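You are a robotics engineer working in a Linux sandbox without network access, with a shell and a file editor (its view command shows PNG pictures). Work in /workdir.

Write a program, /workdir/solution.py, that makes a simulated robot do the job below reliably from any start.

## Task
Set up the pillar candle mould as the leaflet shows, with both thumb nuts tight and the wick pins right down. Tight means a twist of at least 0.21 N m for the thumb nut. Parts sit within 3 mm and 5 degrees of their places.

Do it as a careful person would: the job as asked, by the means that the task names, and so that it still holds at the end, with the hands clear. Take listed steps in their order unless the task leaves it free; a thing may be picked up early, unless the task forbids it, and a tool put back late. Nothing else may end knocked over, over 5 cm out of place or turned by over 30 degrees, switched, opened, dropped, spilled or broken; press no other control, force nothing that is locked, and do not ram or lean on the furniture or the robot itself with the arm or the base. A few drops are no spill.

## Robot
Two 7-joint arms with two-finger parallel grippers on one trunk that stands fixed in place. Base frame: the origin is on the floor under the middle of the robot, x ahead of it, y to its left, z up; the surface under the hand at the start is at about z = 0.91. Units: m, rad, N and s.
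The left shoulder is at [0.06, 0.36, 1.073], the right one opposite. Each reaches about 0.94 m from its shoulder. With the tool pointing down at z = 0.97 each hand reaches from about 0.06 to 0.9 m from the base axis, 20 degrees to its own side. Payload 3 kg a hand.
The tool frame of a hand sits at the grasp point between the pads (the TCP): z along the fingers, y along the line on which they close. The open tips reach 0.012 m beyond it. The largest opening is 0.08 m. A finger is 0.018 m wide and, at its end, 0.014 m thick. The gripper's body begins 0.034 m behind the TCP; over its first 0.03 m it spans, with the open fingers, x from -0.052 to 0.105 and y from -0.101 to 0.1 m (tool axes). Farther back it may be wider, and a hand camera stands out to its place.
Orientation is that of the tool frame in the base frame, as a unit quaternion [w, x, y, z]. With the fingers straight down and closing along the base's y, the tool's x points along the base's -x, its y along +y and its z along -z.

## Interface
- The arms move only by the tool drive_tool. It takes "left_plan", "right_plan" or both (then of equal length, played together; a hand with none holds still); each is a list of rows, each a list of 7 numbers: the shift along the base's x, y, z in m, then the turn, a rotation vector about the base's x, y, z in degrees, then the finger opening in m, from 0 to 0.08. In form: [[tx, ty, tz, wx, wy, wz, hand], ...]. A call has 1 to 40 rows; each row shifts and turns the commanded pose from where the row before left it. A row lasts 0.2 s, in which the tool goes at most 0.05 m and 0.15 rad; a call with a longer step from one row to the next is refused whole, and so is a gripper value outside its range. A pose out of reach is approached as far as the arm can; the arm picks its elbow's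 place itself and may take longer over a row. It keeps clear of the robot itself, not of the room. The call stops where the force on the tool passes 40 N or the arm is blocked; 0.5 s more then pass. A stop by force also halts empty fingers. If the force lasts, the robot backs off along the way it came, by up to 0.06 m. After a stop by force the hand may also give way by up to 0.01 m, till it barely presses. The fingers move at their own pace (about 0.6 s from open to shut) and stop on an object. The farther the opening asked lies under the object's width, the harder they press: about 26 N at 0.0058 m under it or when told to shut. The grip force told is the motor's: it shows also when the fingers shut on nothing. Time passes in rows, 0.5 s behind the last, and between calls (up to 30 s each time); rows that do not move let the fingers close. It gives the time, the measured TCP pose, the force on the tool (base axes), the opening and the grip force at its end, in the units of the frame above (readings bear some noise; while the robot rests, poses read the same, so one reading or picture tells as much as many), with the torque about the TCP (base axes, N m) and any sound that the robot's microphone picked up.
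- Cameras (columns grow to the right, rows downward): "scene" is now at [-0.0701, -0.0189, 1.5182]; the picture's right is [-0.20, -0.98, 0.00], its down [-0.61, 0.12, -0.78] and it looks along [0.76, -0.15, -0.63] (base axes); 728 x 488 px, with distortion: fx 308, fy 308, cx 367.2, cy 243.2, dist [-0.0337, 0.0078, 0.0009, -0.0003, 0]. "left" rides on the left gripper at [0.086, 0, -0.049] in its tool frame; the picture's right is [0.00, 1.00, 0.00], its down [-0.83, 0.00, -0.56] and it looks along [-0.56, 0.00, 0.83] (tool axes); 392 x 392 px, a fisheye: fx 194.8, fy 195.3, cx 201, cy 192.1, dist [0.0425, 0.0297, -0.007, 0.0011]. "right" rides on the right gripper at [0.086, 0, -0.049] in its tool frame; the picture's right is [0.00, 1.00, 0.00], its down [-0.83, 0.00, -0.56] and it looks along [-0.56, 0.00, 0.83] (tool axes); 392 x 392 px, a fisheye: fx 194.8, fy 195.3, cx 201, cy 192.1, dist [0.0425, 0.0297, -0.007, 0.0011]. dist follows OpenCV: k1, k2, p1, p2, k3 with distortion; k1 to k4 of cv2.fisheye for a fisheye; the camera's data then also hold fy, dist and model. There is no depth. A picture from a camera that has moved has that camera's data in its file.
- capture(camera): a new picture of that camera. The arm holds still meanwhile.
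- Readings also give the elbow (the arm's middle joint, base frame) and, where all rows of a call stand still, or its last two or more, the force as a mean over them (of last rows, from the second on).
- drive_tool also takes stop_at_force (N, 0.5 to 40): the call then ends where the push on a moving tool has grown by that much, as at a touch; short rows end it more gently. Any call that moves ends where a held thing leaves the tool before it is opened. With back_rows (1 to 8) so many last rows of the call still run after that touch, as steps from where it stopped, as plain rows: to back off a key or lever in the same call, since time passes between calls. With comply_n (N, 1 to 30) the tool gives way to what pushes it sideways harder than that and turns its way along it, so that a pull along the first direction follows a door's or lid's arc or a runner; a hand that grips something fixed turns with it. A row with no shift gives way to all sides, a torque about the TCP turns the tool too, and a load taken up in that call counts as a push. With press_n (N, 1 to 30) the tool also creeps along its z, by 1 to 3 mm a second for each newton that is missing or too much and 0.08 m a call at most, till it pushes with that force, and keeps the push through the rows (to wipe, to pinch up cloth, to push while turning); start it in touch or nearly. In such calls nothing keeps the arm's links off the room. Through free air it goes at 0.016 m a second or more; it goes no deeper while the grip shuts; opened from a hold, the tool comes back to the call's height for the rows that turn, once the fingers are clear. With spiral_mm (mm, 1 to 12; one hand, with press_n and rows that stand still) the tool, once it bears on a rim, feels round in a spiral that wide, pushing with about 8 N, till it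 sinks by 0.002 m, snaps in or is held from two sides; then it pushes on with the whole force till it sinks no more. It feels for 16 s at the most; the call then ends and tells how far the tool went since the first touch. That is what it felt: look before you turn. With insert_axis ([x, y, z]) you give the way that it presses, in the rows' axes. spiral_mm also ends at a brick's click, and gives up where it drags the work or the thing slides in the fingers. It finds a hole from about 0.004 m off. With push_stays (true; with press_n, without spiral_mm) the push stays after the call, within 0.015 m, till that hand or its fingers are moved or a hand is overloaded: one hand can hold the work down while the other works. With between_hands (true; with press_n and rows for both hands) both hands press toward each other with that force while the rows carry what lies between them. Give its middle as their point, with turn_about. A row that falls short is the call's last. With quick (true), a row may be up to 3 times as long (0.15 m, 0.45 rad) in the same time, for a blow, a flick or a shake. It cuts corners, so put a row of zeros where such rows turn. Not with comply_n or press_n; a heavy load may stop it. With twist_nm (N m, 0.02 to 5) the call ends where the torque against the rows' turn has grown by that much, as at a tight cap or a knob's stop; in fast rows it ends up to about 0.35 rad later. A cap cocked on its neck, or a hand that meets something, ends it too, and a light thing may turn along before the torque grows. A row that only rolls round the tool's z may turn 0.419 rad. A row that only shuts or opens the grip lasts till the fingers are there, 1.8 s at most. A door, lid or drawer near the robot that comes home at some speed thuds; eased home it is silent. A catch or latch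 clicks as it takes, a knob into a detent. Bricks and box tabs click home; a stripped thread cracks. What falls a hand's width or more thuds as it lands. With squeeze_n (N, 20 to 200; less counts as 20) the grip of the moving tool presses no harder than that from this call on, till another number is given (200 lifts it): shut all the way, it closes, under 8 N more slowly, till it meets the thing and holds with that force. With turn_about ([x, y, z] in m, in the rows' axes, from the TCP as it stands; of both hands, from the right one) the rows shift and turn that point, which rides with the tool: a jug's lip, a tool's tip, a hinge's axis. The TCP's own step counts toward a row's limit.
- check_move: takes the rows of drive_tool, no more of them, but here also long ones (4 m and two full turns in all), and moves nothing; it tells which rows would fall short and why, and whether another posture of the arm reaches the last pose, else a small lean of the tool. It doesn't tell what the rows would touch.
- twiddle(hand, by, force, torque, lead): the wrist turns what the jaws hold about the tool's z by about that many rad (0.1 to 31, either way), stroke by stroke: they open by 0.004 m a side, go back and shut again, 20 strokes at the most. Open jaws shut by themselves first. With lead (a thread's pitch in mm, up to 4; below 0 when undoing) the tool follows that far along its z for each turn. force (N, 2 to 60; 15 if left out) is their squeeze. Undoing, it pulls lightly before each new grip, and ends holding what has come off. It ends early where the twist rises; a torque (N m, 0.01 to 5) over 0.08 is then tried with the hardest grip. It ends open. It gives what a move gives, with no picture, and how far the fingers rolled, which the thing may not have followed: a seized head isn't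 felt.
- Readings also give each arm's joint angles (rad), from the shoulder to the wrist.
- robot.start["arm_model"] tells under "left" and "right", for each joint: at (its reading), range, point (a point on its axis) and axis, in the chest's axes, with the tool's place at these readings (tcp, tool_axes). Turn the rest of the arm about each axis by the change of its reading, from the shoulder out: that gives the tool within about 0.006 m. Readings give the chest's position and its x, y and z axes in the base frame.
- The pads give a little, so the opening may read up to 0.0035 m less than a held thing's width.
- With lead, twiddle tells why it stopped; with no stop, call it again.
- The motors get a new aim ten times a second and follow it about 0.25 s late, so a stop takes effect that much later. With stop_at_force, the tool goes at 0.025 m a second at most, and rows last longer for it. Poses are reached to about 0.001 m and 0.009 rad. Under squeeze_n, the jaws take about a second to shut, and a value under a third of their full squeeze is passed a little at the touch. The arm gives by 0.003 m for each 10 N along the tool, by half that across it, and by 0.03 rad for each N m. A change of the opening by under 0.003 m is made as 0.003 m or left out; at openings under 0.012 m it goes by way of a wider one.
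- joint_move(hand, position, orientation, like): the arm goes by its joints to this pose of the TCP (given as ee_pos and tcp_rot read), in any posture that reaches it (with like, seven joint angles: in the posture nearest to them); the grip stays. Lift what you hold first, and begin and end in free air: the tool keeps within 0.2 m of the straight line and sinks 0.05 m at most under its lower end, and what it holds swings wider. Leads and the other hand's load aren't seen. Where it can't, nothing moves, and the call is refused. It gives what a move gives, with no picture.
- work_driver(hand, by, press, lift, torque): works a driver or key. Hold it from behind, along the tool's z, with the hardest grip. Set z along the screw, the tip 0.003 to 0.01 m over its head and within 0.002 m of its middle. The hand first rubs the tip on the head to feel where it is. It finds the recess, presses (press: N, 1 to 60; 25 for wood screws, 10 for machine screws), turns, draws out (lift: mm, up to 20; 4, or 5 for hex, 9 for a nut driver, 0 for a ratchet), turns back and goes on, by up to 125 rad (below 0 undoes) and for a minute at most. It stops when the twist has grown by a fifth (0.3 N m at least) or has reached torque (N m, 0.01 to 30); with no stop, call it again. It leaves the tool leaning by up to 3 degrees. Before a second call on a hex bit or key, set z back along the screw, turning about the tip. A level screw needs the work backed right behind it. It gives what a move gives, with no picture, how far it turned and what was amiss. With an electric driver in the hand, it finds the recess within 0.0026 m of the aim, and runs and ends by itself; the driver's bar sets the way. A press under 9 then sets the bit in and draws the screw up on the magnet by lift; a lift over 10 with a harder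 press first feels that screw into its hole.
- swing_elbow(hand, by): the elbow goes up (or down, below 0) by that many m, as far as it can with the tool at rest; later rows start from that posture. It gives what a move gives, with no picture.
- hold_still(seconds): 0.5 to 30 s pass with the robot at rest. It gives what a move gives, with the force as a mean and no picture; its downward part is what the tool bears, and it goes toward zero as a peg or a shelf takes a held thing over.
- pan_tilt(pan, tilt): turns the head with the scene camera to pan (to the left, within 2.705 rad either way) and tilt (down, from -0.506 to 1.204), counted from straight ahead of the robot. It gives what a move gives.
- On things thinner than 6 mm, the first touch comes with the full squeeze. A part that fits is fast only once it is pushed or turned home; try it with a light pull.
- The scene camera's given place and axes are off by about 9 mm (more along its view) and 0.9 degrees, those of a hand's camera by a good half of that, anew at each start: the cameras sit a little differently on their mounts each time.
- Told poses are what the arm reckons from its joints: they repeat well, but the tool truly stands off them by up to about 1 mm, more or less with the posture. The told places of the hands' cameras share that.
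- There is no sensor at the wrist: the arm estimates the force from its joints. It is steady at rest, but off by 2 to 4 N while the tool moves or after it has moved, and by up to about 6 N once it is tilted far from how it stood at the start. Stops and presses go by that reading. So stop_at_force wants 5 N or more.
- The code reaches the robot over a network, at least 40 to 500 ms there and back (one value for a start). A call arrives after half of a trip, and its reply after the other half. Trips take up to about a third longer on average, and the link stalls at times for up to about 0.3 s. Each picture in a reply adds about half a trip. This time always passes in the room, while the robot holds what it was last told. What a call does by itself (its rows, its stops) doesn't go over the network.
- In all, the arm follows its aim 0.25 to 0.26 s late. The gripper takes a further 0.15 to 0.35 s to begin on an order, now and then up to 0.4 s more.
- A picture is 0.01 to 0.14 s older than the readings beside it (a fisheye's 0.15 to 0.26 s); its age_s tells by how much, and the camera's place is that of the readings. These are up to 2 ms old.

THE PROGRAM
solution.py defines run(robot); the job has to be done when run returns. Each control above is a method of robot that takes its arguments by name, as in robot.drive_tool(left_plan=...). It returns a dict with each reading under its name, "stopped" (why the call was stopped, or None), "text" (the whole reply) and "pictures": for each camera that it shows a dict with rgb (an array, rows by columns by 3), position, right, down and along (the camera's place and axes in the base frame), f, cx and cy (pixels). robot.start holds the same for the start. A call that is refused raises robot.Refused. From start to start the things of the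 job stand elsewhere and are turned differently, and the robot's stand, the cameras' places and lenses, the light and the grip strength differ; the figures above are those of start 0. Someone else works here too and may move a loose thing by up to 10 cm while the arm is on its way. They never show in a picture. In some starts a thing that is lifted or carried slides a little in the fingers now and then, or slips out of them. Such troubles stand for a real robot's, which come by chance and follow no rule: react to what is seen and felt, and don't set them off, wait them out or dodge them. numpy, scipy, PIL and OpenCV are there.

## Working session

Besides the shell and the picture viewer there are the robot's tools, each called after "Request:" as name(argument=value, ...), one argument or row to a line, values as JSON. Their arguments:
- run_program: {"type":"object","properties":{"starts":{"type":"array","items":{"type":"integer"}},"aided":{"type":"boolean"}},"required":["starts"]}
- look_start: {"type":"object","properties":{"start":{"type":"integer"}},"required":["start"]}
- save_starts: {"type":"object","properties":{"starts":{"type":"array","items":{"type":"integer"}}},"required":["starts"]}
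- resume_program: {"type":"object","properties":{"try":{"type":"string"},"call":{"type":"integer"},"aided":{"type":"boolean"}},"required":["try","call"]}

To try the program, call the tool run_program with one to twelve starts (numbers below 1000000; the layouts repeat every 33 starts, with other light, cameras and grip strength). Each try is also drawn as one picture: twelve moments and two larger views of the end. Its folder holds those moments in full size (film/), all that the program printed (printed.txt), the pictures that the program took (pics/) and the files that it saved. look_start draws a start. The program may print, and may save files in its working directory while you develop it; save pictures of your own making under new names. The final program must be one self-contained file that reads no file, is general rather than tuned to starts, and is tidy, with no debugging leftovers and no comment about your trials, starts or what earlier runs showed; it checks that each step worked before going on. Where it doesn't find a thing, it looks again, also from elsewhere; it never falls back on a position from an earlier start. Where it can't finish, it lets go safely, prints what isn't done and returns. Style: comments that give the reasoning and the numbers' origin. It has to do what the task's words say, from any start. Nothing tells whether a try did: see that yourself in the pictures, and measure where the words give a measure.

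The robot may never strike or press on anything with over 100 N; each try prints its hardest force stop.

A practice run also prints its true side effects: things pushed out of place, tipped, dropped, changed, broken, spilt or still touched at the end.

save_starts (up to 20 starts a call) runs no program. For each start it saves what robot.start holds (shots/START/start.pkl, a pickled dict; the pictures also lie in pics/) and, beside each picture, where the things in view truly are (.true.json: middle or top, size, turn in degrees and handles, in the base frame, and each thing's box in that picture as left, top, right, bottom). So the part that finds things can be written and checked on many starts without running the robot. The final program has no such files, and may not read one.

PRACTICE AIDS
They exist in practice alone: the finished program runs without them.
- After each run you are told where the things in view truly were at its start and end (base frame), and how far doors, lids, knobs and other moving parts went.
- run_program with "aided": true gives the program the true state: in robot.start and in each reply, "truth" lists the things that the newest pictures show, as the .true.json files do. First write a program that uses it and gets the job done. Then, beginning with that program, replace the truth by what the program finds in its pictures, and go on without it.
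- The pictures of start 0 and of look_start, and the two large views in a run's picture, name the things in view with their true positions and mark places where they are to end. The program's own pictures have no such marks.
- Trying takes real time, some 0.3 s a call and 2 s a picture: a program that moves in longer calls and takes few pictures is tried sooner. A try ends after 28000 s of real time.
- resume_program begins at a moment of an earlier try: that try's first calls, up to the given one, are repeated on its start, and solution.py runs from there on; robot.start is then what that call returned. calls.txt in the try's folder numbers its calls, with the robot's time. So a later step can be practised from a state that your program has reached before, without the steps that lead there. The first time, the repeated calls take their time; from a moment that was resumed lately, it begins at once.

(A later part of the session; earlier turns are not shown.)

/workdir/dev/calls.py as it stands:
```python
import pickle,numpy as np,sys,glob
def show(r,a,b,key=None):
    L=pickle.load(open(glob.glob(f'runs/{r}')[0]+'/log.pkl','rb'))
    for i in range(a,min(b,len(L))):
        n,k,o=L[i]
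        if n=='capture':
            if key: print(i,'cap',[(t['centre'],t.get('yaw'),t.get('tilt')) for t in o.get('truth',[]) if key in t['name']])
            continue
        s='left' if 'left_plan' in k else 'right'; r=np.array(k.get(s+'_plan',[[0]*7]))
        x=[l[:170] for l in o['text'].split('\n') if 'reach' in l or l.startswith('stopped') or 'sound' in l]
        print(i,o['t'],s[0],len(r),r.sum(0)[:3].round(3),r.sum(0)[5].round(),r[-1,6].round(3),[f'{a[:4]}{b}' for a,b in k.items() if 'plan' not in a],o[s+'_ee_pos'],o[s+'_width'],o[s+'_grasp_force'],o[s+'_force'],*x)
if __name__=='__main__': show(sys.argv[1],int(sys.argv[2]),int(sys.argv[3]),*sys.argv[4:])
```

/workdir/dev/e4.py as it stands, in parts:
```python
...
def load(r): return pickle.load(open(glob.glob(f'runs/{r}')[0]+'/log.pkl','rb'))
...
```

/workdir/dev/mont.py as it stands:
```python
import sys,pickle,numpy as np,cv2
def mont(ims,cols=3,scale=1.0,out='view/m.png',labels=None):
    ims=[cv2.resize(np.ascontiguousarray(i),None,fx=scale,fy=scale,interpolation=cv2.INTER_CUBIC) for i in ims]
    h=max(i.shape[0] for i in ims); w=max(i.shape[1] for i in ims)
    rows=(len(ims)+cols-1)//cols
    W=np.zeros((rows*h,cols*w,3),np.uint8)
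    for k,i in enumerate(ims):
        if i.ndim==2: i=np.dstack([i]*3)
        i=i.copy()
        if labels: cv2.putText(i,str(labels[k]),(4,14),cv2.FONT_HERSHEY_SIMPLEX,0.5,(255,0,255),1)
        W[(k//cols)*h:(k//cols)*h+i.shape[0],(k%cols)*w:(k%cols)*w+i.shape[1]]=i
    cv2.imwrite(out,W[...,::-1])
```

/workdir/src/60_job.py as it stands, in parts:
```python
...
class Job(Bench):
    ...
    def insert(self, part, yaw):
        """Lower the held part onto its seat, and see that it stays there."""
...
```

Request:
run_program(
  starts=[1,2,3,4,5,6],
  aided=true,
)

```text
start 1: the program ran to its end; ended at 806 s after 353 calls; force stops 0; side effects: none; picture: runs/043_start1/film.png
truly, at the start (base frame, m): mould plate middle [0.754, -0.173, 0.978], turned 100.0 degrees; red silicone cone middle [0.638, -0.242, 0.922], turned -32.0 degrees; narrow mould tube middle [0.594, -0.034, 0.95], turned 119.0 degrees; yellow silicone cone middle [0.801, 0.036, 0.922], turned 37.0 degrees; medium mould tube middle [0.812, 0.119, 0.95], turned -114.0 degrees; blue silicone cone middle [0.688, 0.069, 0.922], turned 96.0 degrees; wide mould tube middle [0.633, -0.144, 0.95], turned 161.0 degrees; clamp bar middle [0.525, -0.21, 0.916], turned -98.0 degrees; wick pin middle [0.763, -0.364, 0.977], turned 2.0 degrees; wick pin middle [0.765, -0.413, 0.977], turned 2.0 degrees; wick pin middle [0.766, -0.456, 0.977], turned 2.0 degrees; thumb nut middle [0.693, -0.38, 0.917], turned -26.0 degrees; thumb nut middle [0.543, -0.4, 0.917], turned -101.0 degrees; pin holder middle [0.765, -0.412, 0.932], turned -88.0 degrees
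truly, at the end (base frame, m): mould plate middle [0.754, -0.173, 0.978], turned 100.0 degrees; red silicone cone middle [0.638, -0.242, 0.922], turned -32.0 degrees; narrow mould tube middle [0.594, -0.034, 0.95], turned 119.0 degrees; yellow silicone cone middle [0.801, 0.036, 0.922], turned 37.0 degrees; medium mould tube middle [0.812, 0.119, 0.95], turned -114.0 degrees; blue silicone cone middle [0.612, 0.059, 0.922], turned -80.0 degrees; wide mould tube middle [0.633, -0.144, 0.95], turned 161.0 degrees; clamp bar middle [0.525, -0.21, 0.916], turned -98.0 degrees; wick pin middle [0.763, -0.364, 0.977], turned 2.0 degrees; wick pin middle [0.765, -0.413, 0.977], turned 2.0 degrees; wick pin middle [0.766, -0.456, 0.977], turned 2.0 degrees; thumb nut middle [0.693, -0.38, 0.917], turned -26.0 degrees; thumb nut middle [0.547, -0.398, 0.917], turned 73.0 degrees
wide cone tilts [180, 90, 0]
nut tilts [180, 90, 0]
Stopping: practice over.
Not done: narrow cone, medium cone, wide cone, narrow tube, medium tube, wide tube, bar, nut, nut, pin, pin, pin, tightening the nuts

start 2: the program ran to its end; ended at 806 s after 328 calls; force stops 0; side effects: none; picture: runs/043_start2/film.png
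truly, at the start (base frame, m): mould plate middle [0.646, -0.159, 0.978], turned -73.0 degrees; red silicone cone middle [0.787, -0.258, 0.922], turned 56.0 degrees; narrow mould tube middle [0.767, -0.073, 0.95], turned -150.0 degrees; yellow silicone cone middle [0.83, 0.119, 0.922], turned -94.0 degrees; medium mould tube middle [0.655, 0.137, 0.95], turned 91.0 degrees; blue silicone cone middle [0.519, -0.016, 0.922], turned -9.0 degrees; wide mould tube middle [0.698, 0.028, 0.95], turned -10.0 degrees; clamp bar middle [0.512, -0.446, 0.916], turned 94.0 degrees; wick pin middle [0.678, -0.372, 0.977], turned 7.0 degrees; wick pin middle [0.684, -0.421, 0.977], turned 7.0 degrees; wick pin middle [0.689, -0.463, 0.977], turned 7.0 degrees; thumb nut middle [0.524, -0.288, 0.917], turned 15.0 degrees; thumb nut middle [0.577, -0.354, 0.917], turned -16.0 degrees; pin holder middle [0.684, -0.419, 0.932], turned -83.0 degrees
truly, at the end (base frame, m): mould plate middle [0.646, -0.159, 0.978], turned -73.0 degrees; red silicone cone middle [0.589, 0.064, 0.922], turned -42.0 degrees; narrow mould tube middle [0.767, -0.073, 0.95], turned -150.0 degrees; yellow silicone cone middle [0.83, 0.119, 0.922], turned -94.0 degrees; medium mould tube middle [0.655, 0.137, 0.95], turned 91.0 degrees; blue silicone cone middle [0.519, -0.016, 0.922], turned -9.0 degrees; wide mould tube middle [0.698, 0.028, 0.95], turned -10.0 degrees; clamp bar middle [0.512, -0.446, 0.916], turned 94.0 degrees; wick pin middle [0.678, -0.372, 0.977], turned 7.0 degrees; wick pin middle [0.684, -0.421, 0.977], turned 7.0 degrees; wick pin middle [0.689, -0.463, 0.977], turned 7.0 degrees; thumb nut middle [0.524, -0.288, 0.917], turned 15.0 degrees; thumb nut middle [0.58, -0.388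, 0.917], turned 2.0 degrees; pin holder middle [0.684, -0.419, 0.932], turned -83.0 degrees
narrow cone tilts [90, 0]
nut tilts [180, 90, 0]
Stopping: practice over.
Not done: narrow cone, medium cone, wide cone, narrow tube, medium tube, wide tube, bar, nut, nut, pin, pin, pin, tightening the nuts

start 3: the program ran to its end; ended at 1158 s after 500 calls; force stops 0; side effects: none; picture: runs/043_start3/film.png
truly, at the start (base frame, m): mould plate middle [0.649, -0.193, 0.978], turned -91.0 degrees; red silicone cone middle [0.8, 0.037, 0.922], turned -22.0 degrees; narrow mould tube middle [0.875, -0.007, 0.95], turned 170.0 degrees; yellow silicone cone middle [0.558, 0.135, 0.922], turned 21.0 degrees; medium mould tube middle [0.654, -0.02, 0.95], turned -176.0 degrees; blue silicone cone middle [0.549, 0.0, 0.922], turned 153.0 degrees; wide mould tube middle [0.75, -0.194, 0.95], turned -152.0 degrees; clamp bar middle [0.54, -0.202, 0.916], turned 77.0 degrees; wick pin middle [0.727, -0.363, 0.977], turned 17.0 degrees; wick pin middle [0.742, -0.41, 0.977], turned 17.0 degrees; wick pin middle [0.755, -0.451, 0.977], turned 17.0 degrees; thumb nut middle [0.612, -0.399, 0.917], turned 37.0 degrees; thumb nut middle [0.595, -0.52, 0.917], turned -143.0 degrees; pin holder middle [0.742, -0.409, 0.932], turned -73.0 degrees
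truly, at the end (base frame, m): mould plate middle [0.649, -0.193, 0.978], turned -91.0 degrees; red silicone cone middle [0.8, 0.037, 0.922], turned -22.0 degrees; narrow mould tube middle [0.875, -0.007, 0.95], turned 170.0 degrees; yellow silicone cone middle [0.523, 0.1, 0.922], turned 18.0 degrees; medium mould tube middle [0.665, 0.093, 0.935], turned 151.0 degrees; blue silicone cone middle [0.562, 0.022, 0.922], turned 7.0 degrees; wide mould tube middle [0.75, -0.194, 0.95], turned -152.0 degrees; clamp bar middle [0.54, -0.202, 0.916], turned 77.0 degrees; wick pin middle [0.727, -0.363, 0.977], turned 17.0 degrees; wick pin middle [0.742, -0.41, 0.977], turned 17.0 degrees; wick pin middle [0.755, -0.451, 0.977], turned 17.0 degrees; thumb nut middle [0.612, -0.399, 0.917], turned 37.0 degrees; thumb nut middle [0.526, -0.402, 0.917], turned 3.0 degrees
truly, parts that move: sink unit cupboard door turns from 0 (shut) to 94 (open) degrees: 0 at the start, 0 to 0 on the way, 0 at the end
wide cone tilts [180, 180, 180, 180, 90, 0]
nut tilts [180, 90, 0]
Stopping: practice over.
Not done: narrow cone, medium cone, wide cone, narrow tube, medium tube, wide tube, bar, nut, nut, pin, pin, pin, tightening the nuts

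start 4: the program ran to its end; ended at 838 s after 328 calls; force stops 0; side effects: none; picture: runs/043_start4/film.png
truly, at the start (base frame, m): mould plate middle [0.702, -0.189, 0.978], turned 121.0 degrees; red silicone cone middle [0.666, 0.046, 0.922], turned 126.0 degrees; narrow mould tube middle [0.849, 0.094, 0.95], turned 164.0 degrees; yellow silicone cone middle [0.751, 0.056, 0.922], turned 142.0 degrees; medium mould tube middle [0.536, 0.169, 0.95], turned -44.0 degrees; blue silicone cone middle [0.528, 0.004, 0.922], turned 159.0 degrees; wide mould tube middle [0.668, 0.133, 0.95], turned -170.0 degrees; clamp bar middle [0.52, -0.219, 0.916], turned -87.0 degrees; wick pin middle [0.629, -0.361, 0.977], turned 0.0 degrees; wick pin middle [0.629, -0.411, 0.977], turned 0.0 degrees; wick pin middle [0.63, -0.453, 0.977], turned 0.0 degrees; thumb nut middle [0.566, -0.417, 0.917], turned 4.0 degrees; thumb nut middle [0.554, -0.506, 0.917], turned 163.0 degrees; pin holder middle [0.629, -0.409, 0.932], turned -90.0 degrees; leaflet middle [0.922, -0.229, 1.043], turned -88.0 degrees
truly, at the end (base frame, m): mould plate middle [0.702, -0.189, 0.978], turned 121.0 degrees; red silicone cone middle [0.666, 0.046, 0.922], turned 126.0 degrees; narrow mould tube middle [0.849, 0.094, 0.95], turned 164.0 degrees; yellow silicone cone middle [0.751, 0.056, 0.922], turned 142.0 degrees; medium mould tube middle [0.536, 0.169, 0.95], turned -44.0 degrees; blue silicone cone middle [0.546, -0.001, 0.922], turned 161.0 degrees; wide mould tube middle [0.668, 0.133, 0.95], turned -170.0 degrees; clamp bar middle [0.52, -0.219, 0.916], turned -87.0 degrees; wick pin middle [0.629, -0.361, 0.977], turned 0.0 degrees; wick pin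 middle [0.629, -0.411, 0.977], turned 0.0 degrees; wick pin middle [0.63, -0.453, 0.977], turned 0.0 degrees; thumb nut middle [0.72, -0.491, 0.917], turned 16.0 degrees; thumb nut middle [0.554, -0.506, 0.917], turned 163.0 degrees; pin holder middle [0.629, -0.409, 0.932], turned -90.0 degrees
truly, parts that move: sink unit cupboard door turns from 0 (shut) to 94 (open) degrees: 0 at the start, 0 to 0 on the way, 0 at the end
wide cone tilts [180, 90, 0]
nut tilts [180, 180, 0]
Stopping: practice over.
Not done: narrow cone, medium cone, wide cone, narrow tube, medium tube, wide tube, bar, nut, nut, pin, pin, pin, tightening the nuts

start 5: the program ran to its end; ended at 837 s after 365 calls; force stops 0; side effects: none; picture: runs/043_start5/film.png
truly, at the start (base frame, m): mould plate middle [0.691, -0.153, 0.978], turned 90.0 degrees; red silicone cone middle [0.762, 0.054, 0.922], turned -12.0 degrees; narrow mould tube middle [0.598, 0.104, 0.95], turned -140.0 degrees; yellow silicone cone middle [0.841, 0.078, 0.922], turned 81.0 degrees; medium mould tube middle [0.784, -0.101, 0.95], turned 65.0 degrees; blue silicone cone middle [0.578, 0.012, 0.922], turned 64.0 degrees; wide mould tube middle [0.737, 0.129, 0.95], turned -85.0 degrees; clamp bar middle [0.531, -0.192, 0.916], turned -83.0 degrees; wick pin middle [0.701, -0.391, 0.977], turned -17.0 degrees; wick pin middle [0.687, -0.439, 0.977], turned -17.0 degrees; wick pin middle [0.674, -0.479, 0.977], turned -17.0 degrees; thumb nut middle [0.668, -0.321, 0.917], turned 32.0 degrees; thumb nut middle [0.561, -0.466, 0.917], turned -111.0 degrees; pin holder middle [0.687, -0.437, 0.932], turned -107.0 degrees
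truly, at the end (base frame, m): mould plate middle [0.691, -0.153, 0.978], turned 90.0 degrees; red silicone cone middle [0.762, 0.054, 0.922], turned -12.0 degrees; narrow mould tube middle [0.528, 0.143, 0.95], turned -140.0 degrees; yellow silicone cone middle [0.841, 0.078, 0.922], turned 81.0 degrees; medium mould tube middle [0.784, -0.101, 0.95], turned 65.0 degrees; blue silicone cone middle [0.547, 0.016, 0.922], turned 34.0 degrees; wide mould tube middle [0.737, 0.129, 0.95], turned -85.0 degrees; clamp bar middle [0.531, -0.192, 0.916], turned -83.0 degrees; wick pin middle [0.701, -0.391, 0.977], turned -17.0 degrees; wick pin middle [0.687, -0.439, 0.977], turned -17.0 degrees; wick pin middle [0.674, -0.479, 0.977], turned -17.0 degrees; thumb nut middle [0.606, -0.371, 0.917], turned 3.0 degrees; thumb nut middle [0.561, -0.466, 0.917], turned -111.0 degrees; pin holder middle [0.687, -0.437, 0.932], turned -107.0 degrees
truly, parts that move: sink unit cupboard door turns from 0 (shut) to 94 (open) degrees: 0 at the start, 0 to 0 on the way, 0 at the end
wide cone tilts [180, 90, 0]
nut tilts [180, 90, 0]
Stopping: practice over.
Not done: narrow cone, medium cone, wide cone, narrow tube, medium tube, wide tube, bar, nut, nut, pin, pin, pin, tightening the nuts

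start 6: the program ran to its end; ended at 641 s after 281 calls; force stops 0; side effects: none; picture: runs/043_start6/film.png
truly, at the start (base frame, m): mould plate middle [0.653, -0.189, 0.978], turned -87.0 degrees; red silicone cone middle [0.772, -0.209, 0.922], turned 86.0 degrees; narrow mould tube middle [0.642, 0.07, 0.95], turned 154.0 degrees; yellow silicone cone middle [0.784, 0.097, 0.922], turned 133.0 degrees; medium mould tube middle [0.523, 0.125, 0.95], turned 148.0 degrees; blue silicone cone middle [0.561, 0.039, 0.922], turned -87.0 degrees; wide mould tube middle [0.613, 0.154, 0.95], turned -130.0 degrees; clamp bar middle [0.52, -0.163, 0.916], turned -97.0 degrees; wick pin middle [0.706, -0.374, 0.977], turned -7.0 degrees; wick pin middle [0.7, -0.423, 0.977], turned -7.0 degrees; wick pin middle [0.694, -0.465, 0.977], turned -7.0 degrees; thumb nut middle [0.519, -0.377, 0.917], turned -11.0 degrees; thumb nut middle [0.701, -0.54, 0.917], turned -42.0 degrees; pin holder middle [0.7, -0.421, 0.932], turned -97.0 degrees
truly, at the end (base frame, m): mould plate middle [0.653, -0.19, 0.978], turned -87.0 degrees; red silicone cone middle [0.593, -0.442, 0.922], turned 53.0 degrees; narrow mould tube middle [0.642, 0.07, 0.95], turned 154.0 degrees; yellow silicone cone middle [0.784, 0.097, 0.922], turned 133.0 degrees; medium mould tube middle [0.523, 0.125, 0.95], turned 148.0 degrees; blue silicone cone middle [0.561, 0.039, 0.922], turned -87.0 degrees; wide mould tube middle [0.613, 0.154, 0.95], turned -130.0 degrees; clamp bar middle [0.52, -0.163, 0.916], turned -97.0 degrees; wick pin middle [0.706, -0.374, 0.977], turned -7.0 degrees; wick pin middle [0.7, -0.423, 0.977], turned -7.0 degrees; wick pin middle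 [0.694, -0.465, 0.977], turned -7.0 degrees; thumb nut middle [0.532, -0.379, 0.924], turned 14.0 degrees; thumb nut middle [0.701, -0.54, 0.917], turned -42.0 degrees
narrow cone tilts [120, 0]
Stopping: the hand did not get where it was sent.
Not done: narrow cone, medium cone, wide cone, narrow tube, medium tube, wide tube, bar, nut, nut, pin, pin, pin, tightening the nuts
```

```bash
cd /workdir && for s in 3 6 4; do echo == $s; grep -E "FERRY|FLIP|MISHAP|stop |set down|GIVE|gone" runs/043_start$s/notes.txt | cut -c1-165; done
```

```text
== 3
  55.6 #27 FERRY wide cone right [0.5496,0.0034,0.9318,89.3594,50.,0.] 0.007439 to [0.5514,0.016,0.939] 90 0
  91.4 #45 stop stopped in row 4 (right hand): the force on the tool changed 
  91.4 #45 set down wide cone [0.5514,0.016,0.939] 90 0.0002
 146.9 #68 FLIP wide cone 90 [0.5441,0.0191,0.939]
 146.9 #68 FERRY medium tube right [0.6488,-0.0143,0.9566,130.7548,50.,0.] 0.01 to [0.676,0.1306,0.9343] 90 60
 186.9 #86 stop stopped in row 4 (right hand): the force on the tool changed 
 186.9 #86 set down medium tube [0.676,0.1306,0.9343] 90 -0.0001709
 240.3 #109 FERRY wide cone right [0.5474,0.0191,0.9439,179.7209,-35.,0.] 0.00273 to [0.5437,0.032,0.9355] 177.5 112
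 277.4 #126 stop stopped in row 5 (right hand): the force on the tool changed 
 277.4 #126 set down wide cone [0.5437,0.032,0.9355] 177.5 -0.00151
 331.1 #149 FLIP wide cone 180 [0.5446,0.0324,0.9266]
 331.1 #149 FERRY wide cone right [0.5429,0.0367,0.9305,112.0024,50.,0.] 0.006087 to [0.5366,0.032,0.9389] 90 0
 369.0 #166 stop stopped in row 3 (right hand): the force on the tool changed 
 369.0 #166 set down wide cone [0.5366,0.032,0.9389] 90 0.0001479
 424.0 #188 FERRY wide cone left [0.5995,0.0188,0.9305,-148.9398,50.,0.] 0.006027 to [0.5548,0.0268,0.9389] 90 45
 467.4 #206 stop stopped in row 4 (left hand): the force on the tool changed  
 467.4 #206 set down wide cone [0.5548,0.0268,0.9389] 90 -0.0004212
 523.0 #229 FERRY wide cone left [0.587,0.0537,0.9305,-118.7346,50.,0.] 0.006087 to [0.5526,0.032,0.9388] 90 2.842e-14
 541.9 #235 stop stopped in row 8 (left hand): the force on the tool changed  
 543.1 #236 stop stopped in row 3 (left hand): the force on the tool changed  
 543.1 #236 MISHAP the fingers met something beside the wide cone
 563.9 #245 gone medium cone 0 180
 598.8 #257 FERRY wide cone left [0.586,0.0571,0.9315,5.2508,-35.,0.] 0.004376 to [0.5459,0.0231,0.9389] 90 -105
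 640.2 #275 stop stopped in row 4 (left hand): the force on the tool changed  
 640.2 #275 set down wide cone [0.5459,0.0231,0.9389] 90 9.85e-05
 697.1 #298 FERRY wide cone left [0.5421,0.0172,0.9442,-105.14,-30.,0.] 0.003148 to [0.5604,0.0175,0.9155] 12.5 -105
 734.4 #316 stop stopped in row 5 (left hand): the force on the tool changed  
 734.4 #316 set down wide cone [0.5604,0.0175,0.9155] 12.5 -0.004981
 792.8 #339 FERRY nut right [0.5965,-0.517,0.9266,68.3771,50.,0.] 0.002239 to [0.528,-0.4066,0.9239] 82.5 90
 826.4 #357 stop stopped in row 4 (right hand): the force on the tool changed 
 826.4 #357 set down nut [0.528,-0.4066,0.9239] 82.5 0.0002503
 879.6 #380 FLIP nut 90 [0.5307,-0.4181,0.9247]
 879.6 #380 FERRY nut right [0.5305,-0.4135,0.9286,91.94,50.,0.] 0.004187 to [0.5291,-0.3994,0.9313] 172.5 30
 913.1 #396 set down nut [0.5291,-0.3994,0.9313] 172.5 0.001114
 967.9 #419 FLIP nut 180 [0.5265,-0.4006,0.9155]
 967.9 #419 FERRY nut right [0.5241,-0.4024,0.9264,36.0258,-30.,0.] 0.009658 to [0.528,-0.3906,0.9286] 97.5 -90
1003.1 #435 set down nut [0.528,-0.3906,0.9286] 97.5 0.0009248
1060.7 #458 FERRY nut right [0.5301,-0.3985,0.9289,89.6811,45.,0.] 0.006429 to [0.5262,-0.401,0.9126] 12.5 30
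1095.5 #475 stop stopped in row 4 (right hand): the force on the tool changed 
1095.5 #475 set down nut [0.5262,-0.401,0.9126] 12.5 -0.0008135
1150.4 #498 GIVE UP Traceback (most recent call last):
== 6
  55.5 #27 FERRY narrow cone right [0.7728,-0.2104,0.9322,-75.1502,-35.,0.] 0.005054 to [0.5901,-0.4551,0.9319] 87.5 -105
  66.6 #32 stop stopped in row 8 (right hand): the arm was blocked (forearm  
  68.1 #33 stop stopped in row 5 (right hand): the arm was blocked (forearm  
  68.1 #33 MISHAP the fingers met something beside the narrow cone
  91.9 #43 FLIP narrow cone 0 [0.7727,-0.2105,0.9174]
  91.9 #43 FERRY narrow cone right [0.7726,-0.2075,0.9318,92.8485,50.,0.] 0.003863 to [0.5883,-0.4096,0.9328] 87.5 -60
 103.7 #47 stop stopped in row 6 (right hand): the arm was blocked (forearm  
 105.3 #48 stop stopped in row 5 (right hand): the arm was blocked (forearm  
 105.3 #48 MISHAP the fingers met something beside the narrow cone
 123.7 #57 FLIP narrow cone 0 [0.7726,-0.2104,0.9174]
 123.7 #57 FERRY narrow cone right [0.7726,-0.2104,0.9322,88.8576,-35.,0.] 0.002573 to [0.5901,-0.4551,0.9318] 87.5 -105
 159.3 #72 stop stopped in row 4 (right hand): the force on the tool changed 
 159.3 #72 set down narrow cone [0.5901,-0.4551,0.9318] 87.5 0.0004717
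 215.7 #96 FLIP narrow cone 90 [0.594,-0.4489,0.9319]
 215.7 #96 FERRY narrow cone right [0.5935,-0.4509,0.9375,-105.7195,20.,0.] -0.0013 to [0.592,-0.4699,0.9388] 127.5 -90
 246.2 #113 stop stopped in row 3 (right hand): the force on the tool changed 
 246.2 #113 set down narrow cone [0.592,-0.4699,0.9388] 127.5 -0.001173
 307.2 #136 FLIP narrow cone 120 [0.5932,-0.4591,0.9333]
 307.2 #136 FERRY narrow cone right [0.5926,-0.4625,0.9382,79.7904,-35.,0.] 0.00953 to [0.593,-0.4442,0.9219] 32.53 -105
 350.6 #153 set down narrow cone [0.593,-0.4442,0.9219] 32.53 -0.005224
 407.6 #177 FERRY nut right [0.5204,-0.3748,0.9266,78.7959,50.,0.] 0.002239 to [0.5214,-0.384,0.9238] 82.5 180
 444.4 #195 stop stopped in row 3 (right hand): the force on the tool changed 
 444.4 #195 set down nut [0.5214,-0.384,0.9238] 82.5 0.0006807
 496.6 #218 FLIP nut 90 [0.5149,-0.3842,0.9247]
 496.6 #218 FERRY nut right [0.5129,-0.3842,0.9303,-0.7642,-20.,0.] 0.01 to [0.528,-0.3876,0.9315] 157.5 90
 530.2 #235 stop stopped in row 5 (right hand): the force on the tool changed 
 530.2 #235 set down nut [0.528,-0.3876,0.9315] 157.5 -0.001303
 583.4 #258 FLIP nut 180 [0.528,-0.3839,0.9155]
 583.4 #258 FERRY nut left [0.5263,-0.3815,0.9264,-54.8263,-30.,0.] 0.009658 to [0.5256,-0.3749,0.9286] 97.5 -255
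 626.1 #275 set down nut [0.5256,-0.3749,0.9286] 97.5 0.001227
 633.9 #279 stop None REACH
 633.9 #279 MISHAP the hand did not get where it was sent
 634.7 #280 stop None REACH
 634.7 #280 GIVE UP Traceback (most recent call last):
    note('MISHAP', m); s.forget(m.lost); s.put_back(); s.find_again(s.busy)
== 4
  62.3 #27 FERRY wide cone right [0.5257,0.0064,0.9318,146.9219,50.,0.] 0.007439 to [0.5354,0.,0.939] 90 0
 100.5 #41 stop stopped in row 4 (right hand): the force on the tool changed 
 100.5 #41 set down wide cone [0.5354,0.,0.939] 90 0.00017
 161.8 #64 FLIP wide cone 90 [0.5288,0.0001,0.939]
 161.8 #64 FERRY wide cone right [0.5322,0.0002,0.9439,180.3579,-35.,0.] 0.008509 to [0.5437,0.,0.9355] 177.5 145.6
 204.4 #81 stop stopped in row 5 (right hand): the force on the tool changed 
 204.4 #81 set down wide cone [0.5437,0.,0.9355] 177.5 -0.002438
 263.1 #104 FLIP wide cone 180 [0.5445,-0.0003,0.9266]
 263.1 #104 FERRY wide cone right [0.5407,0.0023,0.9305,145.5888,50.,0.] 0.006087 to [0.5366,0.,0.939] 90 0
 308.7 #121 stop stopped in row 4 (right hand): the force on the tool changed 
 308.7 #121 set down wide cone [0.5366,0.,0.939] 90 0.0002269
 369.9 #144 FERRY wide cone right [0.5454,-0.0012,0.9442,180.7854,-30.,0.] 0.006092 to [0.5426,0.0008,0.9155] 12.5 150
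 411.6 #161 stop stopped in row 3 (right hand): the force on the tool changed 
 411.6 #161 set down wide cone [0.5426,0.0008,0.9155] 12.5 0.002326
 469.9 #184 FERRY nut right [0.5655,-0.4174,0.9269,26.5221,-30.,0.] 0.009128 to [0.5327,-0.4401,0.9259] 80 120
 507.2 #201 set down nut [0.5327,-0.4401,0.9259] 80 0.001453
 563.2 #224 FLIP nut 90 [0.5243,-0.4303,0.9247]
 563.2 #224 FERRY nut right [0.5238,-0.4293,0.9306,115.6208,10.,0.] 0.002491 to [0.7219,-0.455,0.9311] 130 -75
 605.0 #241 stop stopped in row 5 (right hand): the force on the tool changed 
 605.0 #241 set down nut [0.7219,-0.455,0.9311] 130 -0.00139
 665.5 #264 FLIP nut 180 [0.7237,-0.4682,0.9155]
 665.5 #264 FERRY nut right [0.7242,-0.4712,0.9264,99.7366,-30.,0.] 0.009658 to [0.72,-0.4546,0.9286] 97.5 -90
 678.6 #267 MISHAP the nut is not where it was
 728.6 #287 FERRY nut right [0.6436,-0.5268,0.9264,53.3192,-30.,0.] 0.009658 to [0.72,-0.4546,0.9286] 97.5 -90
 768.7 #303 set down nut [0.72,-0.4546,0.9286] 97.5 0.0002955
 830.2 #326 GIVE UP Traceback (most recent call last):
```

```bash
cd /workdir && python3 dev/calls.py 043_start6 30 34 | cut -c1-330; python3 dev/calls.py 043_start6 46 49 | cut -c1-330; python3 dev/calls.py 043_start6 270 283 | cut -c1-420;  python3 dev/calls.py 043_start3 162 172 | cut -c1-200; python3 - <<'EOF'
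import pickle
L=pickle.load(open('runs/043_start6/log.pkl','rb'))
for i in (32,47,275,277,278,279,280):
    o=L[i][2]; s='right' if i<100 else 'left'
    print(i,o[s+'_joint angles'],o[s+'_elbow'])
print(L[279][2]['text'][:700])
L=pickle.load(open('runs/043_start3/log.pkl','rb'))
for i in range(149,232):
    if L[i][0]=='capture':
        print(i,[(t.get('middle'),t.get('turn')) for t in L[i][2].get('truth',[]) if 'blue' in t['name']], end='; ')
EOF
```

```text
31 64.5 r 1 [ 0.001 -0.    -0.   ] 0.0 0.066 [] [0.7732, -0.211, 0.9642] 0.0659 0.2 [0.4, -1.2, -0.5]
32 66.6 r 9 [ 0.     0.    -0.032] 0.0 0.066 ['stop8'] [0.7766, -0.2083, 0.9518] 0.0659 0.1 [0.1, -1.3, -1.8] stopped in row 8 (right hand): the arm was blocked (forearm on something outside); the commanded pose is now the measured one
33 68.1 r 7 [-0.004 -0.002 -0.02 ] -0.0 0.066 ['stop8'] [0.7774, -0.2092, 0.9522] 0.0659 0.0 [-0.3, 1.2, -1.5] stopped in row 5 (right hand): the arm was blocked (forearm on something outside); the commanded pose is now the measured one
46 101.9 r 1 [-0.     0.002  0.   ] 0.0 0.066 [] [0.7718, -0.2069, 0.9638] 0.0659 0.0 [-0.4, -0.6, -2.2]
47 103.7 r 9 [ 0.     0.    -0.032] 0.0 0.066 ['stop8'] [0.7733, -0.1997, 0.9535] 0.0659 0.1 [1.9, -2.0, -1.7] stopped in row 6 (right hand): the arm was blocked (forearm on something outside); the commanded pose is now the measured one
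48 105.3 r 7 [-0.001 -0.007 -0.022] -1.0 0.066 ['stop8'] [0.774, -0.1995, 0.9507] 0.0659 0.0 [0.2, -0.9, -1.4] stopped in row 5 (right hand): the arm was blocked (forearm on something outside); the commanded pose is now the measured one
271 611.4 l 2 [0.   0.   0.02] 0.0 0.0 [] [0.525, -0.3775, 0.9471] 0.0289 29.2 [1.4, -0.4, 1.6]
272 613.6 l 8 [-0.     0.     0.153] 0.0 0.0 [] [0.5241, -0.3771, 1.0987] 0.0289 28.5 [0.0, -1.4, 1.5]
273 622.0 l 39 [ 0.001  0.004 -0.138] -200.0 0.0 [] [0.5246, -0.3741, 0.9614] 0.0289 28.5 [-0.4, 0.0, 2.3]
274 624.1 l 7 [ 0.001 -0.    -0.022] -0.0 0.0 ['stop7'] [0.5263, -0.3747, 0.94] 0.0289 29.5 [-0.3, -1.6, 3.8]
275 626.1 l 7 [ 0.     0.    -0.007] 0.0 0.0 ['stop5'] [0.526, -0.3745, 0.9329] 0.0289 29.1 [-1.2, -0.2, 2.8]
276 627.5 l 3 [0. 0. 0.] 0.0 0.04 [] [0.5259, -0.3746, 0.9329] 0.0398 0.0 [-1.2, -0.1, 3.5]
277 629.6 l 7 [0.   0.   0.05] 0.0 0.04 [] [0.5256, -0.3746, 0.9825] 0.0398 0.0 [1.3, -0.2, 3.4]
278 631.4 l 6 [0.    0.    0.109] 0.0 0.04 [] [0.5254, -0.3742, 1.0926] 0.0398 0.0 [1.7, -0.1, 2.9]
279 633.9 l 40 [-0.064  0.101  0.038] 288.0 0.08 [] [0.5124, -0.3539, 1.1002] 0.08 0.0 [1.2, -1.4, 1.1] left hand out of reach, approached as far as the arm can: row 9 (row 9: the arm would meet the other arm; short by 0.003 m and 0.122 rad)
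280 634.7 l 35 [-0.051  0.081  0.03 ] 230.0 0.08 [] [0.5127, -0.3536, 1.1003] 0.08 0.1 [1.5, -0.7, 1.4] left hand out of reach, approached as far as the arm can: row 1 (row 1: the arm would meet the other arm; short by 0.003 m and 0.122 rad)
281 640.5 l 26 [-0.053  0.694  0.32 ] 157.0 0.08 [] [0.46, 0.3392, 1.4191] 0.08 0.1 [1.5, -0.3, 1.8]
162 356.9 r 8 [0.    0.    0.163] 0.0 0.0 [] [0.543, 0.0365, 1.1141] 0.057 22.2 [0.5, -0.3, -4.1]
163 363.6 r 30 [-0.003 -0.005 -0.141] -112.0 0.0 [] [0.5408, 0.0327, 0.9738] 0.057 21.8 [1.2, -2.0, -1.4]
164 365.6 r 7 [-0.    -0.001 -0.022] 0.0 0.0 ['stop7'] [0.5415, 0.0323, 0.9521] 0.057 21.9 [-0.1, -1.8, -1.7]
165 367.6 r 7 [ 0.     0.    -0.007] 0.0 0.0 ['stop5'] [0.5414, 0.0326, 0.9445] 0.057 21.4 [-0.5, -1.1, -2.1]
166 369.0 r 5 [ 0.     0.    -0.007] 0.0 0.0 ['stop5'] [0.5414, 0.0327, 0.9438] 0.057 21.9 [-0.8, -1.1, -1.2] stopped in row 3 (right hand): the force on the tool changed by as much as was asked; the 
167 370.6 r 3 [0. 0. 0.] 0.0 0.069 [] [0.5411, 0.0323, 0.9438] 0.0688 0.0 [-0.7, -1.4, -0.7]
168 372.6 r 7 [0.   0.   0.05] 0.0 0.069 [] [0.5413, 0.0316, 0.9939] 0.0688 0.1 [0.5, -0.3, -1.4]
169 374.5 r 6 [0.   0.   0.12] 0.0 0.069 [] [0.5407, 0.0324, 1.1134] 0.0688 0.0 [0.4, -0.5, -1.4]
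170 382.1 r 35 [-0.    -0.001  0.016] 219.0 0.08 [] [0.5412, 0.0323, 1.1292] 0.0799 0.0 [-0.5, -0.2, 0.6]
32 [0.319, 0.728, 0.033, 1.353, -0.688, 1.192, 1.965] [0.3171, -0.272, 1.2539]
47 [0.239, 0.958, 0.339, 1.026, -1.044, 1.656, -0.96] [0.3478, -0.2621, 1.1911]
275 [0.449, 1.211, 0.794, 1.203, -0.902, 0.154, -3.11] [0.3188, 0.1699, 1.1298]
277 [0.417, 1.136, 0.845, 1.236, -0.881, 0.215, -3.114] [0.3179, 0.1781, 1.156]
278 [0.37, 1.014, 0.967, 1.222, -0.806, 0.384, -3.156] [0.3089, 0.1909, 1.2001]
279 [0.874, 0.763, 0.344, 1.105, -1.025, 0.915, -1.883] [0.215, 0.1311, 1.2481]
280 [0.874, 0.763, 0.344, 1.105, -1.025, 0.915, -1.885] [0.215, 0.1319, 1.248]
t: 633.9
left_ee_pos: [0.5124, -0.3539, 1.1002]
left_tcp_rot: [0.056, 0.912, -0.139, 0.383]
left_force: [1.2, -1.4, 1.1]
left_wrist_torque: [0.25, -0.01, 0.03]
left_width: 0.08
left_grasp_force: 0.0
left_joint angles: [0.874, 0.763, 0.344, 1.105, -1.025, 0.915, -1.883]
left_elbow: [0.215, 0.1311, 1.2481]
left hand out of reach, approached as far as the arm can: row 9 (row 9: the arm would meet the other arm; short by 0.003 m and 0.122 rad)
right_ee_pos: [0.3611, -0.4199, 1.2402]
right_tcp_rot: [0.0, -0.34, 0.94, 0.003]
right_force: [-0.2, 0.0, 0.2]
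right_wrist_torque: [-0.03, -0.06, 0.02]
right_width: 0.08
right_grasp_force: 0.0
right_joint angles: [-0.243, -0.777, 0.028, 2.325, 0.024, 1.597
149 [(None, None)]; 152 [(None, None)]; 160 [(None, None)]; 171 [(None, None)]; 173 [(None, None)]; 175 [(None, None)]; 177 [(None, None)]; 179 [(None, None)]; 182 [(None, None)]; 185 [(None, None)]; 188 [(None, None)]; 192 [(None, None)]; 200 [(None, None)]; 211 [(None, None)]; 213 [(None, None)]; 215 [(None, None)]; 217 [(None, None)]; 220 [(None, None)]; 223 [(None, None)]; 226 [(None, None)]; 229 [(None, None)]; 
```

```bash
cd /workdir && python3 - <<'EOF'
import pickle,sys
sys.path.insert(0,'dev')
from mont import mont
L=pickle.load(open('runs/043_start3/log.pkl','rb'))
print([t for t in L[171][2]['truth'] if 'blue' in t['name']])
ids=[152,160,171,175,192,200,211,215]
mont([list(L[i][2]['pictures'].values())[0]['rgb'] for i in ids],4,1.0,labels=ids)
EOF
python3 dev/calls.py 043_start3 153 162 | cut -c1-150;  python3 dev/calls.py 043_start3 200 211 | cut -c1-150; grep -E "hold|sight" runs/043_start3/notes.txt | sed -n 7,12p; grep -E "FERRY|hold|set down" runs/043_start[15]/notes.txt | grep -A2 "FERRY wide" | cut -c1-170
```

```text
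[{'name': 'blue silicone cone', 'centre': [0.603, 0.021, 0.922], 'size': [0.058, 0.058, 0.024], 'yaw': -100.0, 'tilt': 180, 'foot_top_z': [0.91, 0.934]}]
153 344.4 r 1 [-0.     0.     0.001] -0.0 0.08 [] [0.5419, 0.0368, 0.9624] 0.0799 0.0 [1.7, -0.7, -3.1]
154 346.9 r 9 [ 0.     0.    -0.033] 0.0 0.08 ['stop8'] [0.5423, 0.0365, 0.9297] 0.0799 0.1 [0.5, -1.2, -3.0]
155 348.1 r 3 [0.    0.    0.001] -0.0 0.08 [] [0.5424, 0.0364, 0.931] 0.0799 0.1 [1.0, -1.2, -3.5]
156 349.3 r 3 [ 0.  0. -0.] 0.0 0.08 [] [0.543, 0.0374, 0.9308] 0.0799 0.0 [1.7, -1.6, -4.4]
157 350.6 r 3 [-0. -0. -0.] -0.0 0.08 [] [0.5428, 0.0368, 0.93] 0.0799 0.0 [1.8, -1.2, -4.6]
158 351.8 r 3 [ 0. -0.  0.] -0.0 0.08 [] [0.5428, 0.0367, 0.93] 0.0799 0.0 [1.1, -1.2, -3.7]
159 353.4 r 3 [0. 0. 0.] 0.0 0.0 ['sque20'] [0.5428, 0.0368, 0.93] 0.057 21.9 [1.2, -1.1, -3.7]
161 354.7 r 2 [0.   0.   0.02] 0.0 0.0 [] [0.5436, 0.0365, 0.9507] 0.057 21.8 [1.6, -1.1, -3.9]
201 451.2 l 2 [0.   0.   0.02] 0.0 0.0 [] [0.6004, 0.0206, 0.9503] 0.057 21.9 [1.0, -1.4, -0.5]
202 453.5 l 8 [0.    0.    0.164] 0.0 0.0 [] [0.6002, 0.0201, 1.114] 0.057 21.7 [0.3, -0.5, -1.3]
203 461.9 l 39 [-0.043  0.009 -0.142] 194.0 0.0 [] [0.5569, 0.0287, 0.973] 0.057 21.8 [1.9, -1.6, 0.0]
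204 464.0 l 7 [ 0.     0.    -0.022] 0.0 0.0 ['stop7'] [0.5576, 0.0294, 0.9507] 0.057 22.3 [1.2, -2.0, -0.9]
205 466.0 l 7 [ 0.     0.    -0.007] 0.0 0.0 ['stop5'] [0.5576, 0.0295, 0.9436] 0.057 21.9 [2.1, -0.6, 0.4]
206 467.4 l 5 [ 0.     0.    -0.007] 0.0 0.0 ['stop5'] [0.5574, 0.0291, 0.9424] 0.057 21.9 [1.8, -0.6, 1.5] stopped in row 4 (left hand): the force on
207 468.9 l 3 [0. 0. 0.] 0.0 0.069 [] [0.5574, 0.0291, 0.9424] 0.0688 0.0 [1.8, -0.4, 1.5]
208 470.9 l 7 [0.   0.   0.05] 0.0 0.069 [] [0.5577, 0.0296, 0.9925] 0.0688 0.1 [2.1, -1.2, -0.5]
209 472.7 l 6 [0.   0.   0.12] 0.0 0.069 [] [0.5567, 0.0297, 1.1125] 0.0688 0.1 [0.7, -2.5, 1.2]
210 476.0 l 13 [0.    0.001 0.017] 12.0 0.08 [] [0.5575, 0.0301, 1.1298] 0.0799 0.1 [-0.2, 0.1, -0.2]
 171.8 #80 hold [-30.1953,0.2047,36.8109] 1 25
 251.8 #112 sight wide cone [-0.31,0.0252] 0.9221 77
 262.7 #120 hold [6.1833,0.,1.6587] 1 35
 343.4 #152 sight wide cone [-0.0136,0.0608] 1 60
 353.4 #160 hold [6.1091,0.0058,0.9918] 1 37
 440.0 #192 sight wide cone [0.5825,1.0985] 1 60
runs/043_start1/notes.txt:  55.9 #27 FERRY wide cone right [0.6859,0.0705,0.9318,127.2988,50.,0.] 0.007439 to [0.6363,0.0704,0.939] 90 -60
runs/043_start1/notes.txt:  79.0 #39 hold [-14.8999,0.2628,17.0792] 1 47
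runs/043_start1/notes.txt:  96.4 #45 set down wide cone [0.6363,0.0704,0.939] 90 0.0002577
runs/043_start1/notes.txt: 154.7 #69 FERRY wide cone right [0.6387,0.0616,0.9449,119.5422,-10.,0.] 0.008444 to [0.6414,0.0615,0.9412] 157.5 120
runs/043_start1/notes.txt: 176.0 #80 hold [6.8702,-0.,4.6796] 1 57
runs/043_start1/notes.txt: 189.7 #86 set down wide cone [0.6414,0.0615,0.9412] 157.5 -0.0002838
runs/043_start1/notes.txt: 243.1 #109 FERRY wide cone left [0.6435,0.0645,0.9305,31.7973,50.,0.] 0.005468 to [0.6329,0.0621,0.9389] 90 -165
runs/043_start1/notes.txt: 268.1 #120 hold [5.5259,0.0084,0.9713] 1 41
runs/043_start1/notes.txt: 285.8 #126 set down wide cone [0.6329,0.0621,0.9389] 90 -0.0006258
runs/043_start1/notes.txt: 345.1 #149 FERRY wide cone left [0.638,0.0658,0.9449,14.9227,-10.,0.] 0.01 to [0.627,0.0657,0.9227] 27.5 30
runs/043_start1/notes.txt: 368.9 #161 hold [-6.0082,0.,7.3408] 0.7121 66
runs/043_start1/notes.txt: 382.2 #167 set down wide cone [0.627,0.0657,0.9227] 27.5 0.0001878
--
runs/043_start5/notes.txt:  56.3 #27 FERRY wide cone right [0.5754,0.0122,0.9318,176.6679,50.,0.] 0.007439 to [0.5674,0.,0.939] 90 0
runs/043_start5/notes.txt:  80.8 #40 hold [-14.2398,0.2749,15.9933] 1 36
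runs/043_start5/notes.txt:  98.2 #46 set down wide cone [0.5674,0.,0.939] 90 0.0005262
runs/043_start5/notes.txt: 154.4 #69 FERRY wide cone left [0.5596,0.0003,0.9449,-180.3964,10.,0.] 0.002574 to [0.5394,0.0148,0.9435] 140 -165
runs/043_start5/notes.txt: 179.2 #81 hold [7.5446,-0.,7.2529] 0.8409 44
runs/043_start5/notes.txt: 192.3 #87 set down wide cone [0.5394,0.0148,0.9435] 140 0.001251
runs/043_start5/notes.txt: 251.4 #110 FERRY wide cone right [0.5405,0.017,0.9305,158.7532,50.,0.] 0.006087 to [0.5366,0.016,0.939] 90 0
runs/043_start5/notes.txt: 275.6 #121 hold [6.0982,-0.001,1.4682] 1 31
runs/043_start5/notes.txt: 292.6 #127 set down wide cone [0.5366,0.016,0.939] 90 0.0005816
--
runs/043_start5/notes.txt: 385.0 #169 FERRY wide cone left [0.5466,0.019,0.9439,-180.496,-35.,0.] 0.01 to [0.5449,0.0162,0.9154] 7.5 -165
runs/043_start5/notes.txt: 405.5 #180 hold [-6.1133,0.,10.6082] 0.3333 42
runs/043_start5/notes.txt: 418.5 #185 set down wide cone [0.5449,0.0162,0.9154] 7.5 0.001879
```

View /workdir/view/m.png

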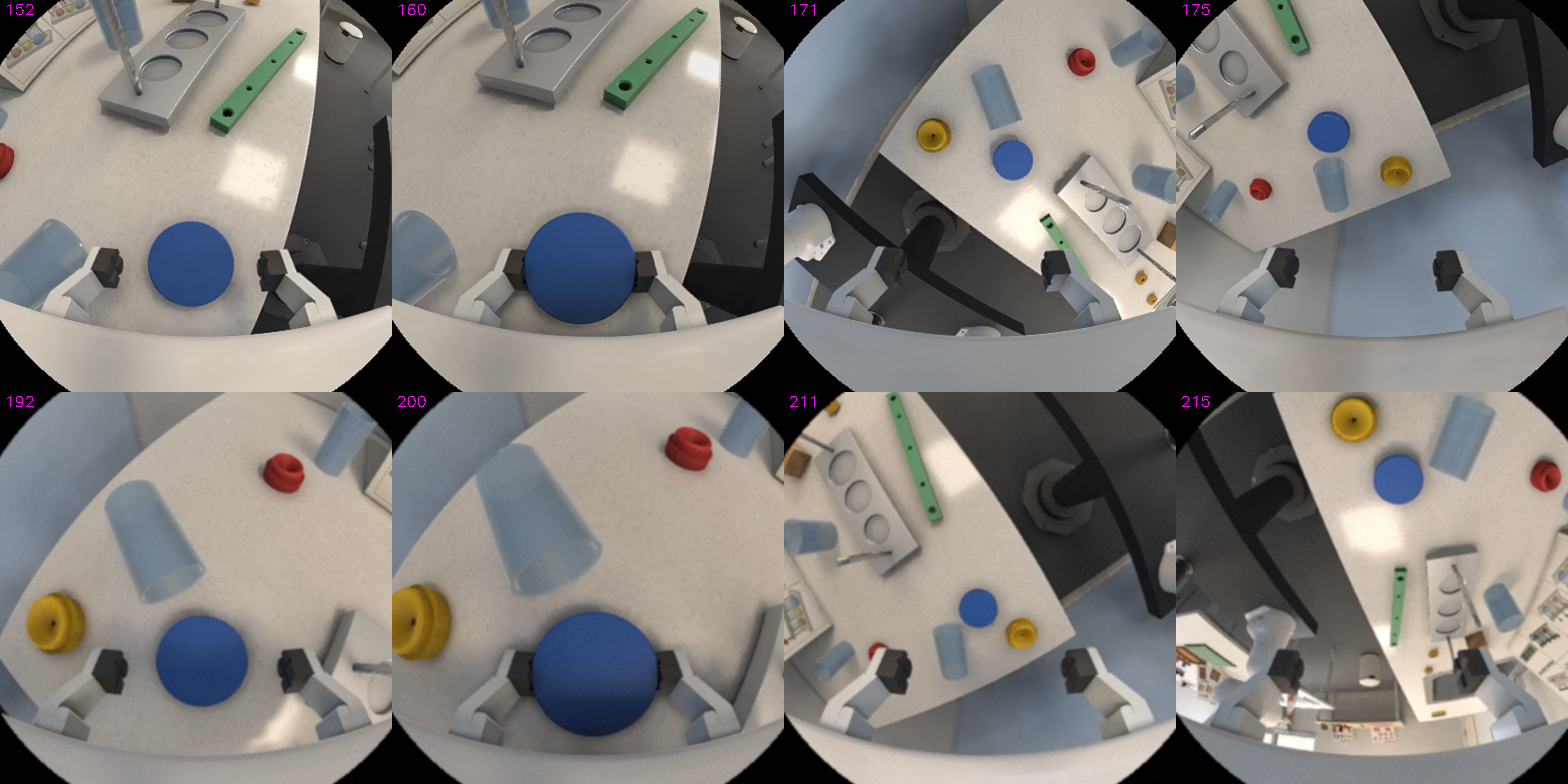

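```bash
cd /workdir && cat > dev/rel.py <<'EOF'
import pickle,sys,glob,re,numpy as np
from scipy.spatial.transform import Rotation
def ax(o,s):
    w,*q=o[s+'_tcp_rot']; return Rotation.from_quat([*q,w]).as_matrix()
for d in sorted(sum((glob.glob('runs/'+a) for a in sys.argv[1:]),[])):
    L=pickle.load(open(d+'/log.pkl','rb')); N=[l.split() for l in open(d+'/notes.txt')]
    for k,n in enumerate(N):
        if len(n)>3 and n[2]=='grip': g=int(n[1][1:]); side='left' if 'left' in n else 'right'
        if len(n)>4 and n[2]=='set' and 80<=float(n[-2])<=100:
            r=int(n[1][1:]); name=' '.join(n[4:-3])
            def tr(i): return [t for t in L[i][2].get('truth',[]) if name.replace('narrow cone','red').replace('medium cone','yellow').replace('wide cone','blue') in t['name']]
            before=tr(g+1); nxt=next(i for i in range(r,len(L)) if L[i][0]=='capture')
            out=[]
            for i in (r-1,r):
                R=ax(L[i][2],side)@ax(L[g][2],side).T
                out.append(round(np.degrees(np.arccos(R[2,2])),1))
            print(d[5:],name,side,'plan',n[-2],'turned',out,'before',[t.get('tilt',0) for t in before],'after',[[t.get('tilt',0) for t in tr(i)] for i in range(nxt,min(nxt+5,len(L))) if L[i][0]=='capture'])
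EOF
python3 dev/rel.py '043_*' '042_*'
```

```text
042_start270 narrow cone right plan 90 turned [np.float64(90.2), np.float64(90.2)] before [] after [[], [], []]
043_start1 wide cone right plan 90 turned [np.float64(90.1), np.float64(90.1)] before [0] after [[90], [90], [90]]
043_start1 wide cone left plan 90 turned [np.float64(89.7), np.float64(89.7)] before [180] after [[90], [90], [90]]
043_start1 nut right plan 82.5 turned [np.float64(82.1), np.float64(82.1)] before [0, 0] after [[0, 90], [0, 90], [0, 90]]
043_start1 nut right plan 97.5 turned [np.float64(82.6), np.float64(82.6)] before [0, 180] after [[0, 90], [0, 90], [0, 90]]
043_start2 narrow cone right plan 87.5 turned [np.float64(87.6), np.float64(87.6)] before [0] after [[90], [90], [90]]
043_start2 nut right plan 82.5 turned [np.float64(82.6), np.float64(82.6)] before [0, 0] after [[0, 90], [0, 90], [0, 90]]
043_start2 nut right plan 100 turned [np.float64(79.9), np.float64(79.9)] before [0, 180] after [[0, 90], [0, 90], [0, 90]]
043_start3 wide cone right plan 90 turned [np.float64(89.9), np.float64(89.9)] before [0] after [[90], [90], [90]]
043_start3 medium tube right plan 90 turned [np.float64(90.4), np.float64(90.2)] before [] after [[], [], []]
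043_start3 wide cone right plan 90 turned [np.float64(89.9), np.float64(89.9)] before [180] after [[180], [180], [180]]
043_start3 wide cone left plan 90 turned [np.float64(90.0), np.float64(90.0)] before [180] after [[180], [180], [180]]
043_start3 wide cone left plan 90 turned [np.float64(89.9), np.float64(89.8)] before [180] after [[90], [90], [90]]
043_start3 nut right plan 82.5 turned [np.float64(82.7), np.float64(82.7)] before [0, 0] after [[0, 90], [0, 90], [0, 90]]
043_start3 nut right plan 97.5 turned [np.float64(82.6), np.float64(82.6)] before [0, 180] after [[0, 90], [0, 90], [0, 90]]
043_start4 wide cone right plan 90 turned [np.float64(90.2), np.float64(90.2)] before [0] after [[90], [90], [90]]
043_start4 wide cone right plan 90 turned [np.float64(90.1), np.float64(90.1)] before [180] after [[90], [90], [90]]
043_start4 nut right plan 80 turned [np.float64(79.9), np.float64(79.9)] before [1, 0] after [[90, 0], [90, 0], [90, 0]]
043_start4 nut right plan 97.5 turned [np.float64(82.5), np.float64(82.4)] before [180, 0] after [[0, 0], [0, 0], [0, 0]]
043_start5 wide cone right plan 90 turned [np.float64(89.8), np.float64(90.2)] before [0] after [[90], [90], [90]]
043_start5 wide cone right plan 90 turned [np.float64(90.2), np.float64(90.3)] before [180] after [[90], [90], [90]]
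043_start5 nut left plan 82.5 turned [np.float64(82.6), np.float64(82.6)] before [0, 0] after [[90, 0], [90, 0], [90, 0]]
043_start5 nut right plan 97.5 turned [np.float64(82.2), np.float64(82.2)] before [180, 0] after [[90, 0], [90, 0], [90, 0]]
043_start6 narrow cone right plan 87.5 turned [np.float64(87.8), np.float64(87.9)] before [0] after [[90], [90], [90]]
043_start6 nut right plan 82.5 turned [np.float64(82.5), np.float64(82.5)] before [0, 0] after [[90, 0], [90, 0], [90, 0]]Traceback (most recent call last):
  File "/workdir/dev/rel.py", line 12, in <module>
    before=tr(g+1); nxt=next(i for i in range(r,len(L)) if L[i][0]=='capture')
                        ~~~~^^^^^^^^^^^^^^^^^^^^^^^^^^^^^^^^^^^^^^^^^^^^^^^^^^
StopIteration
```

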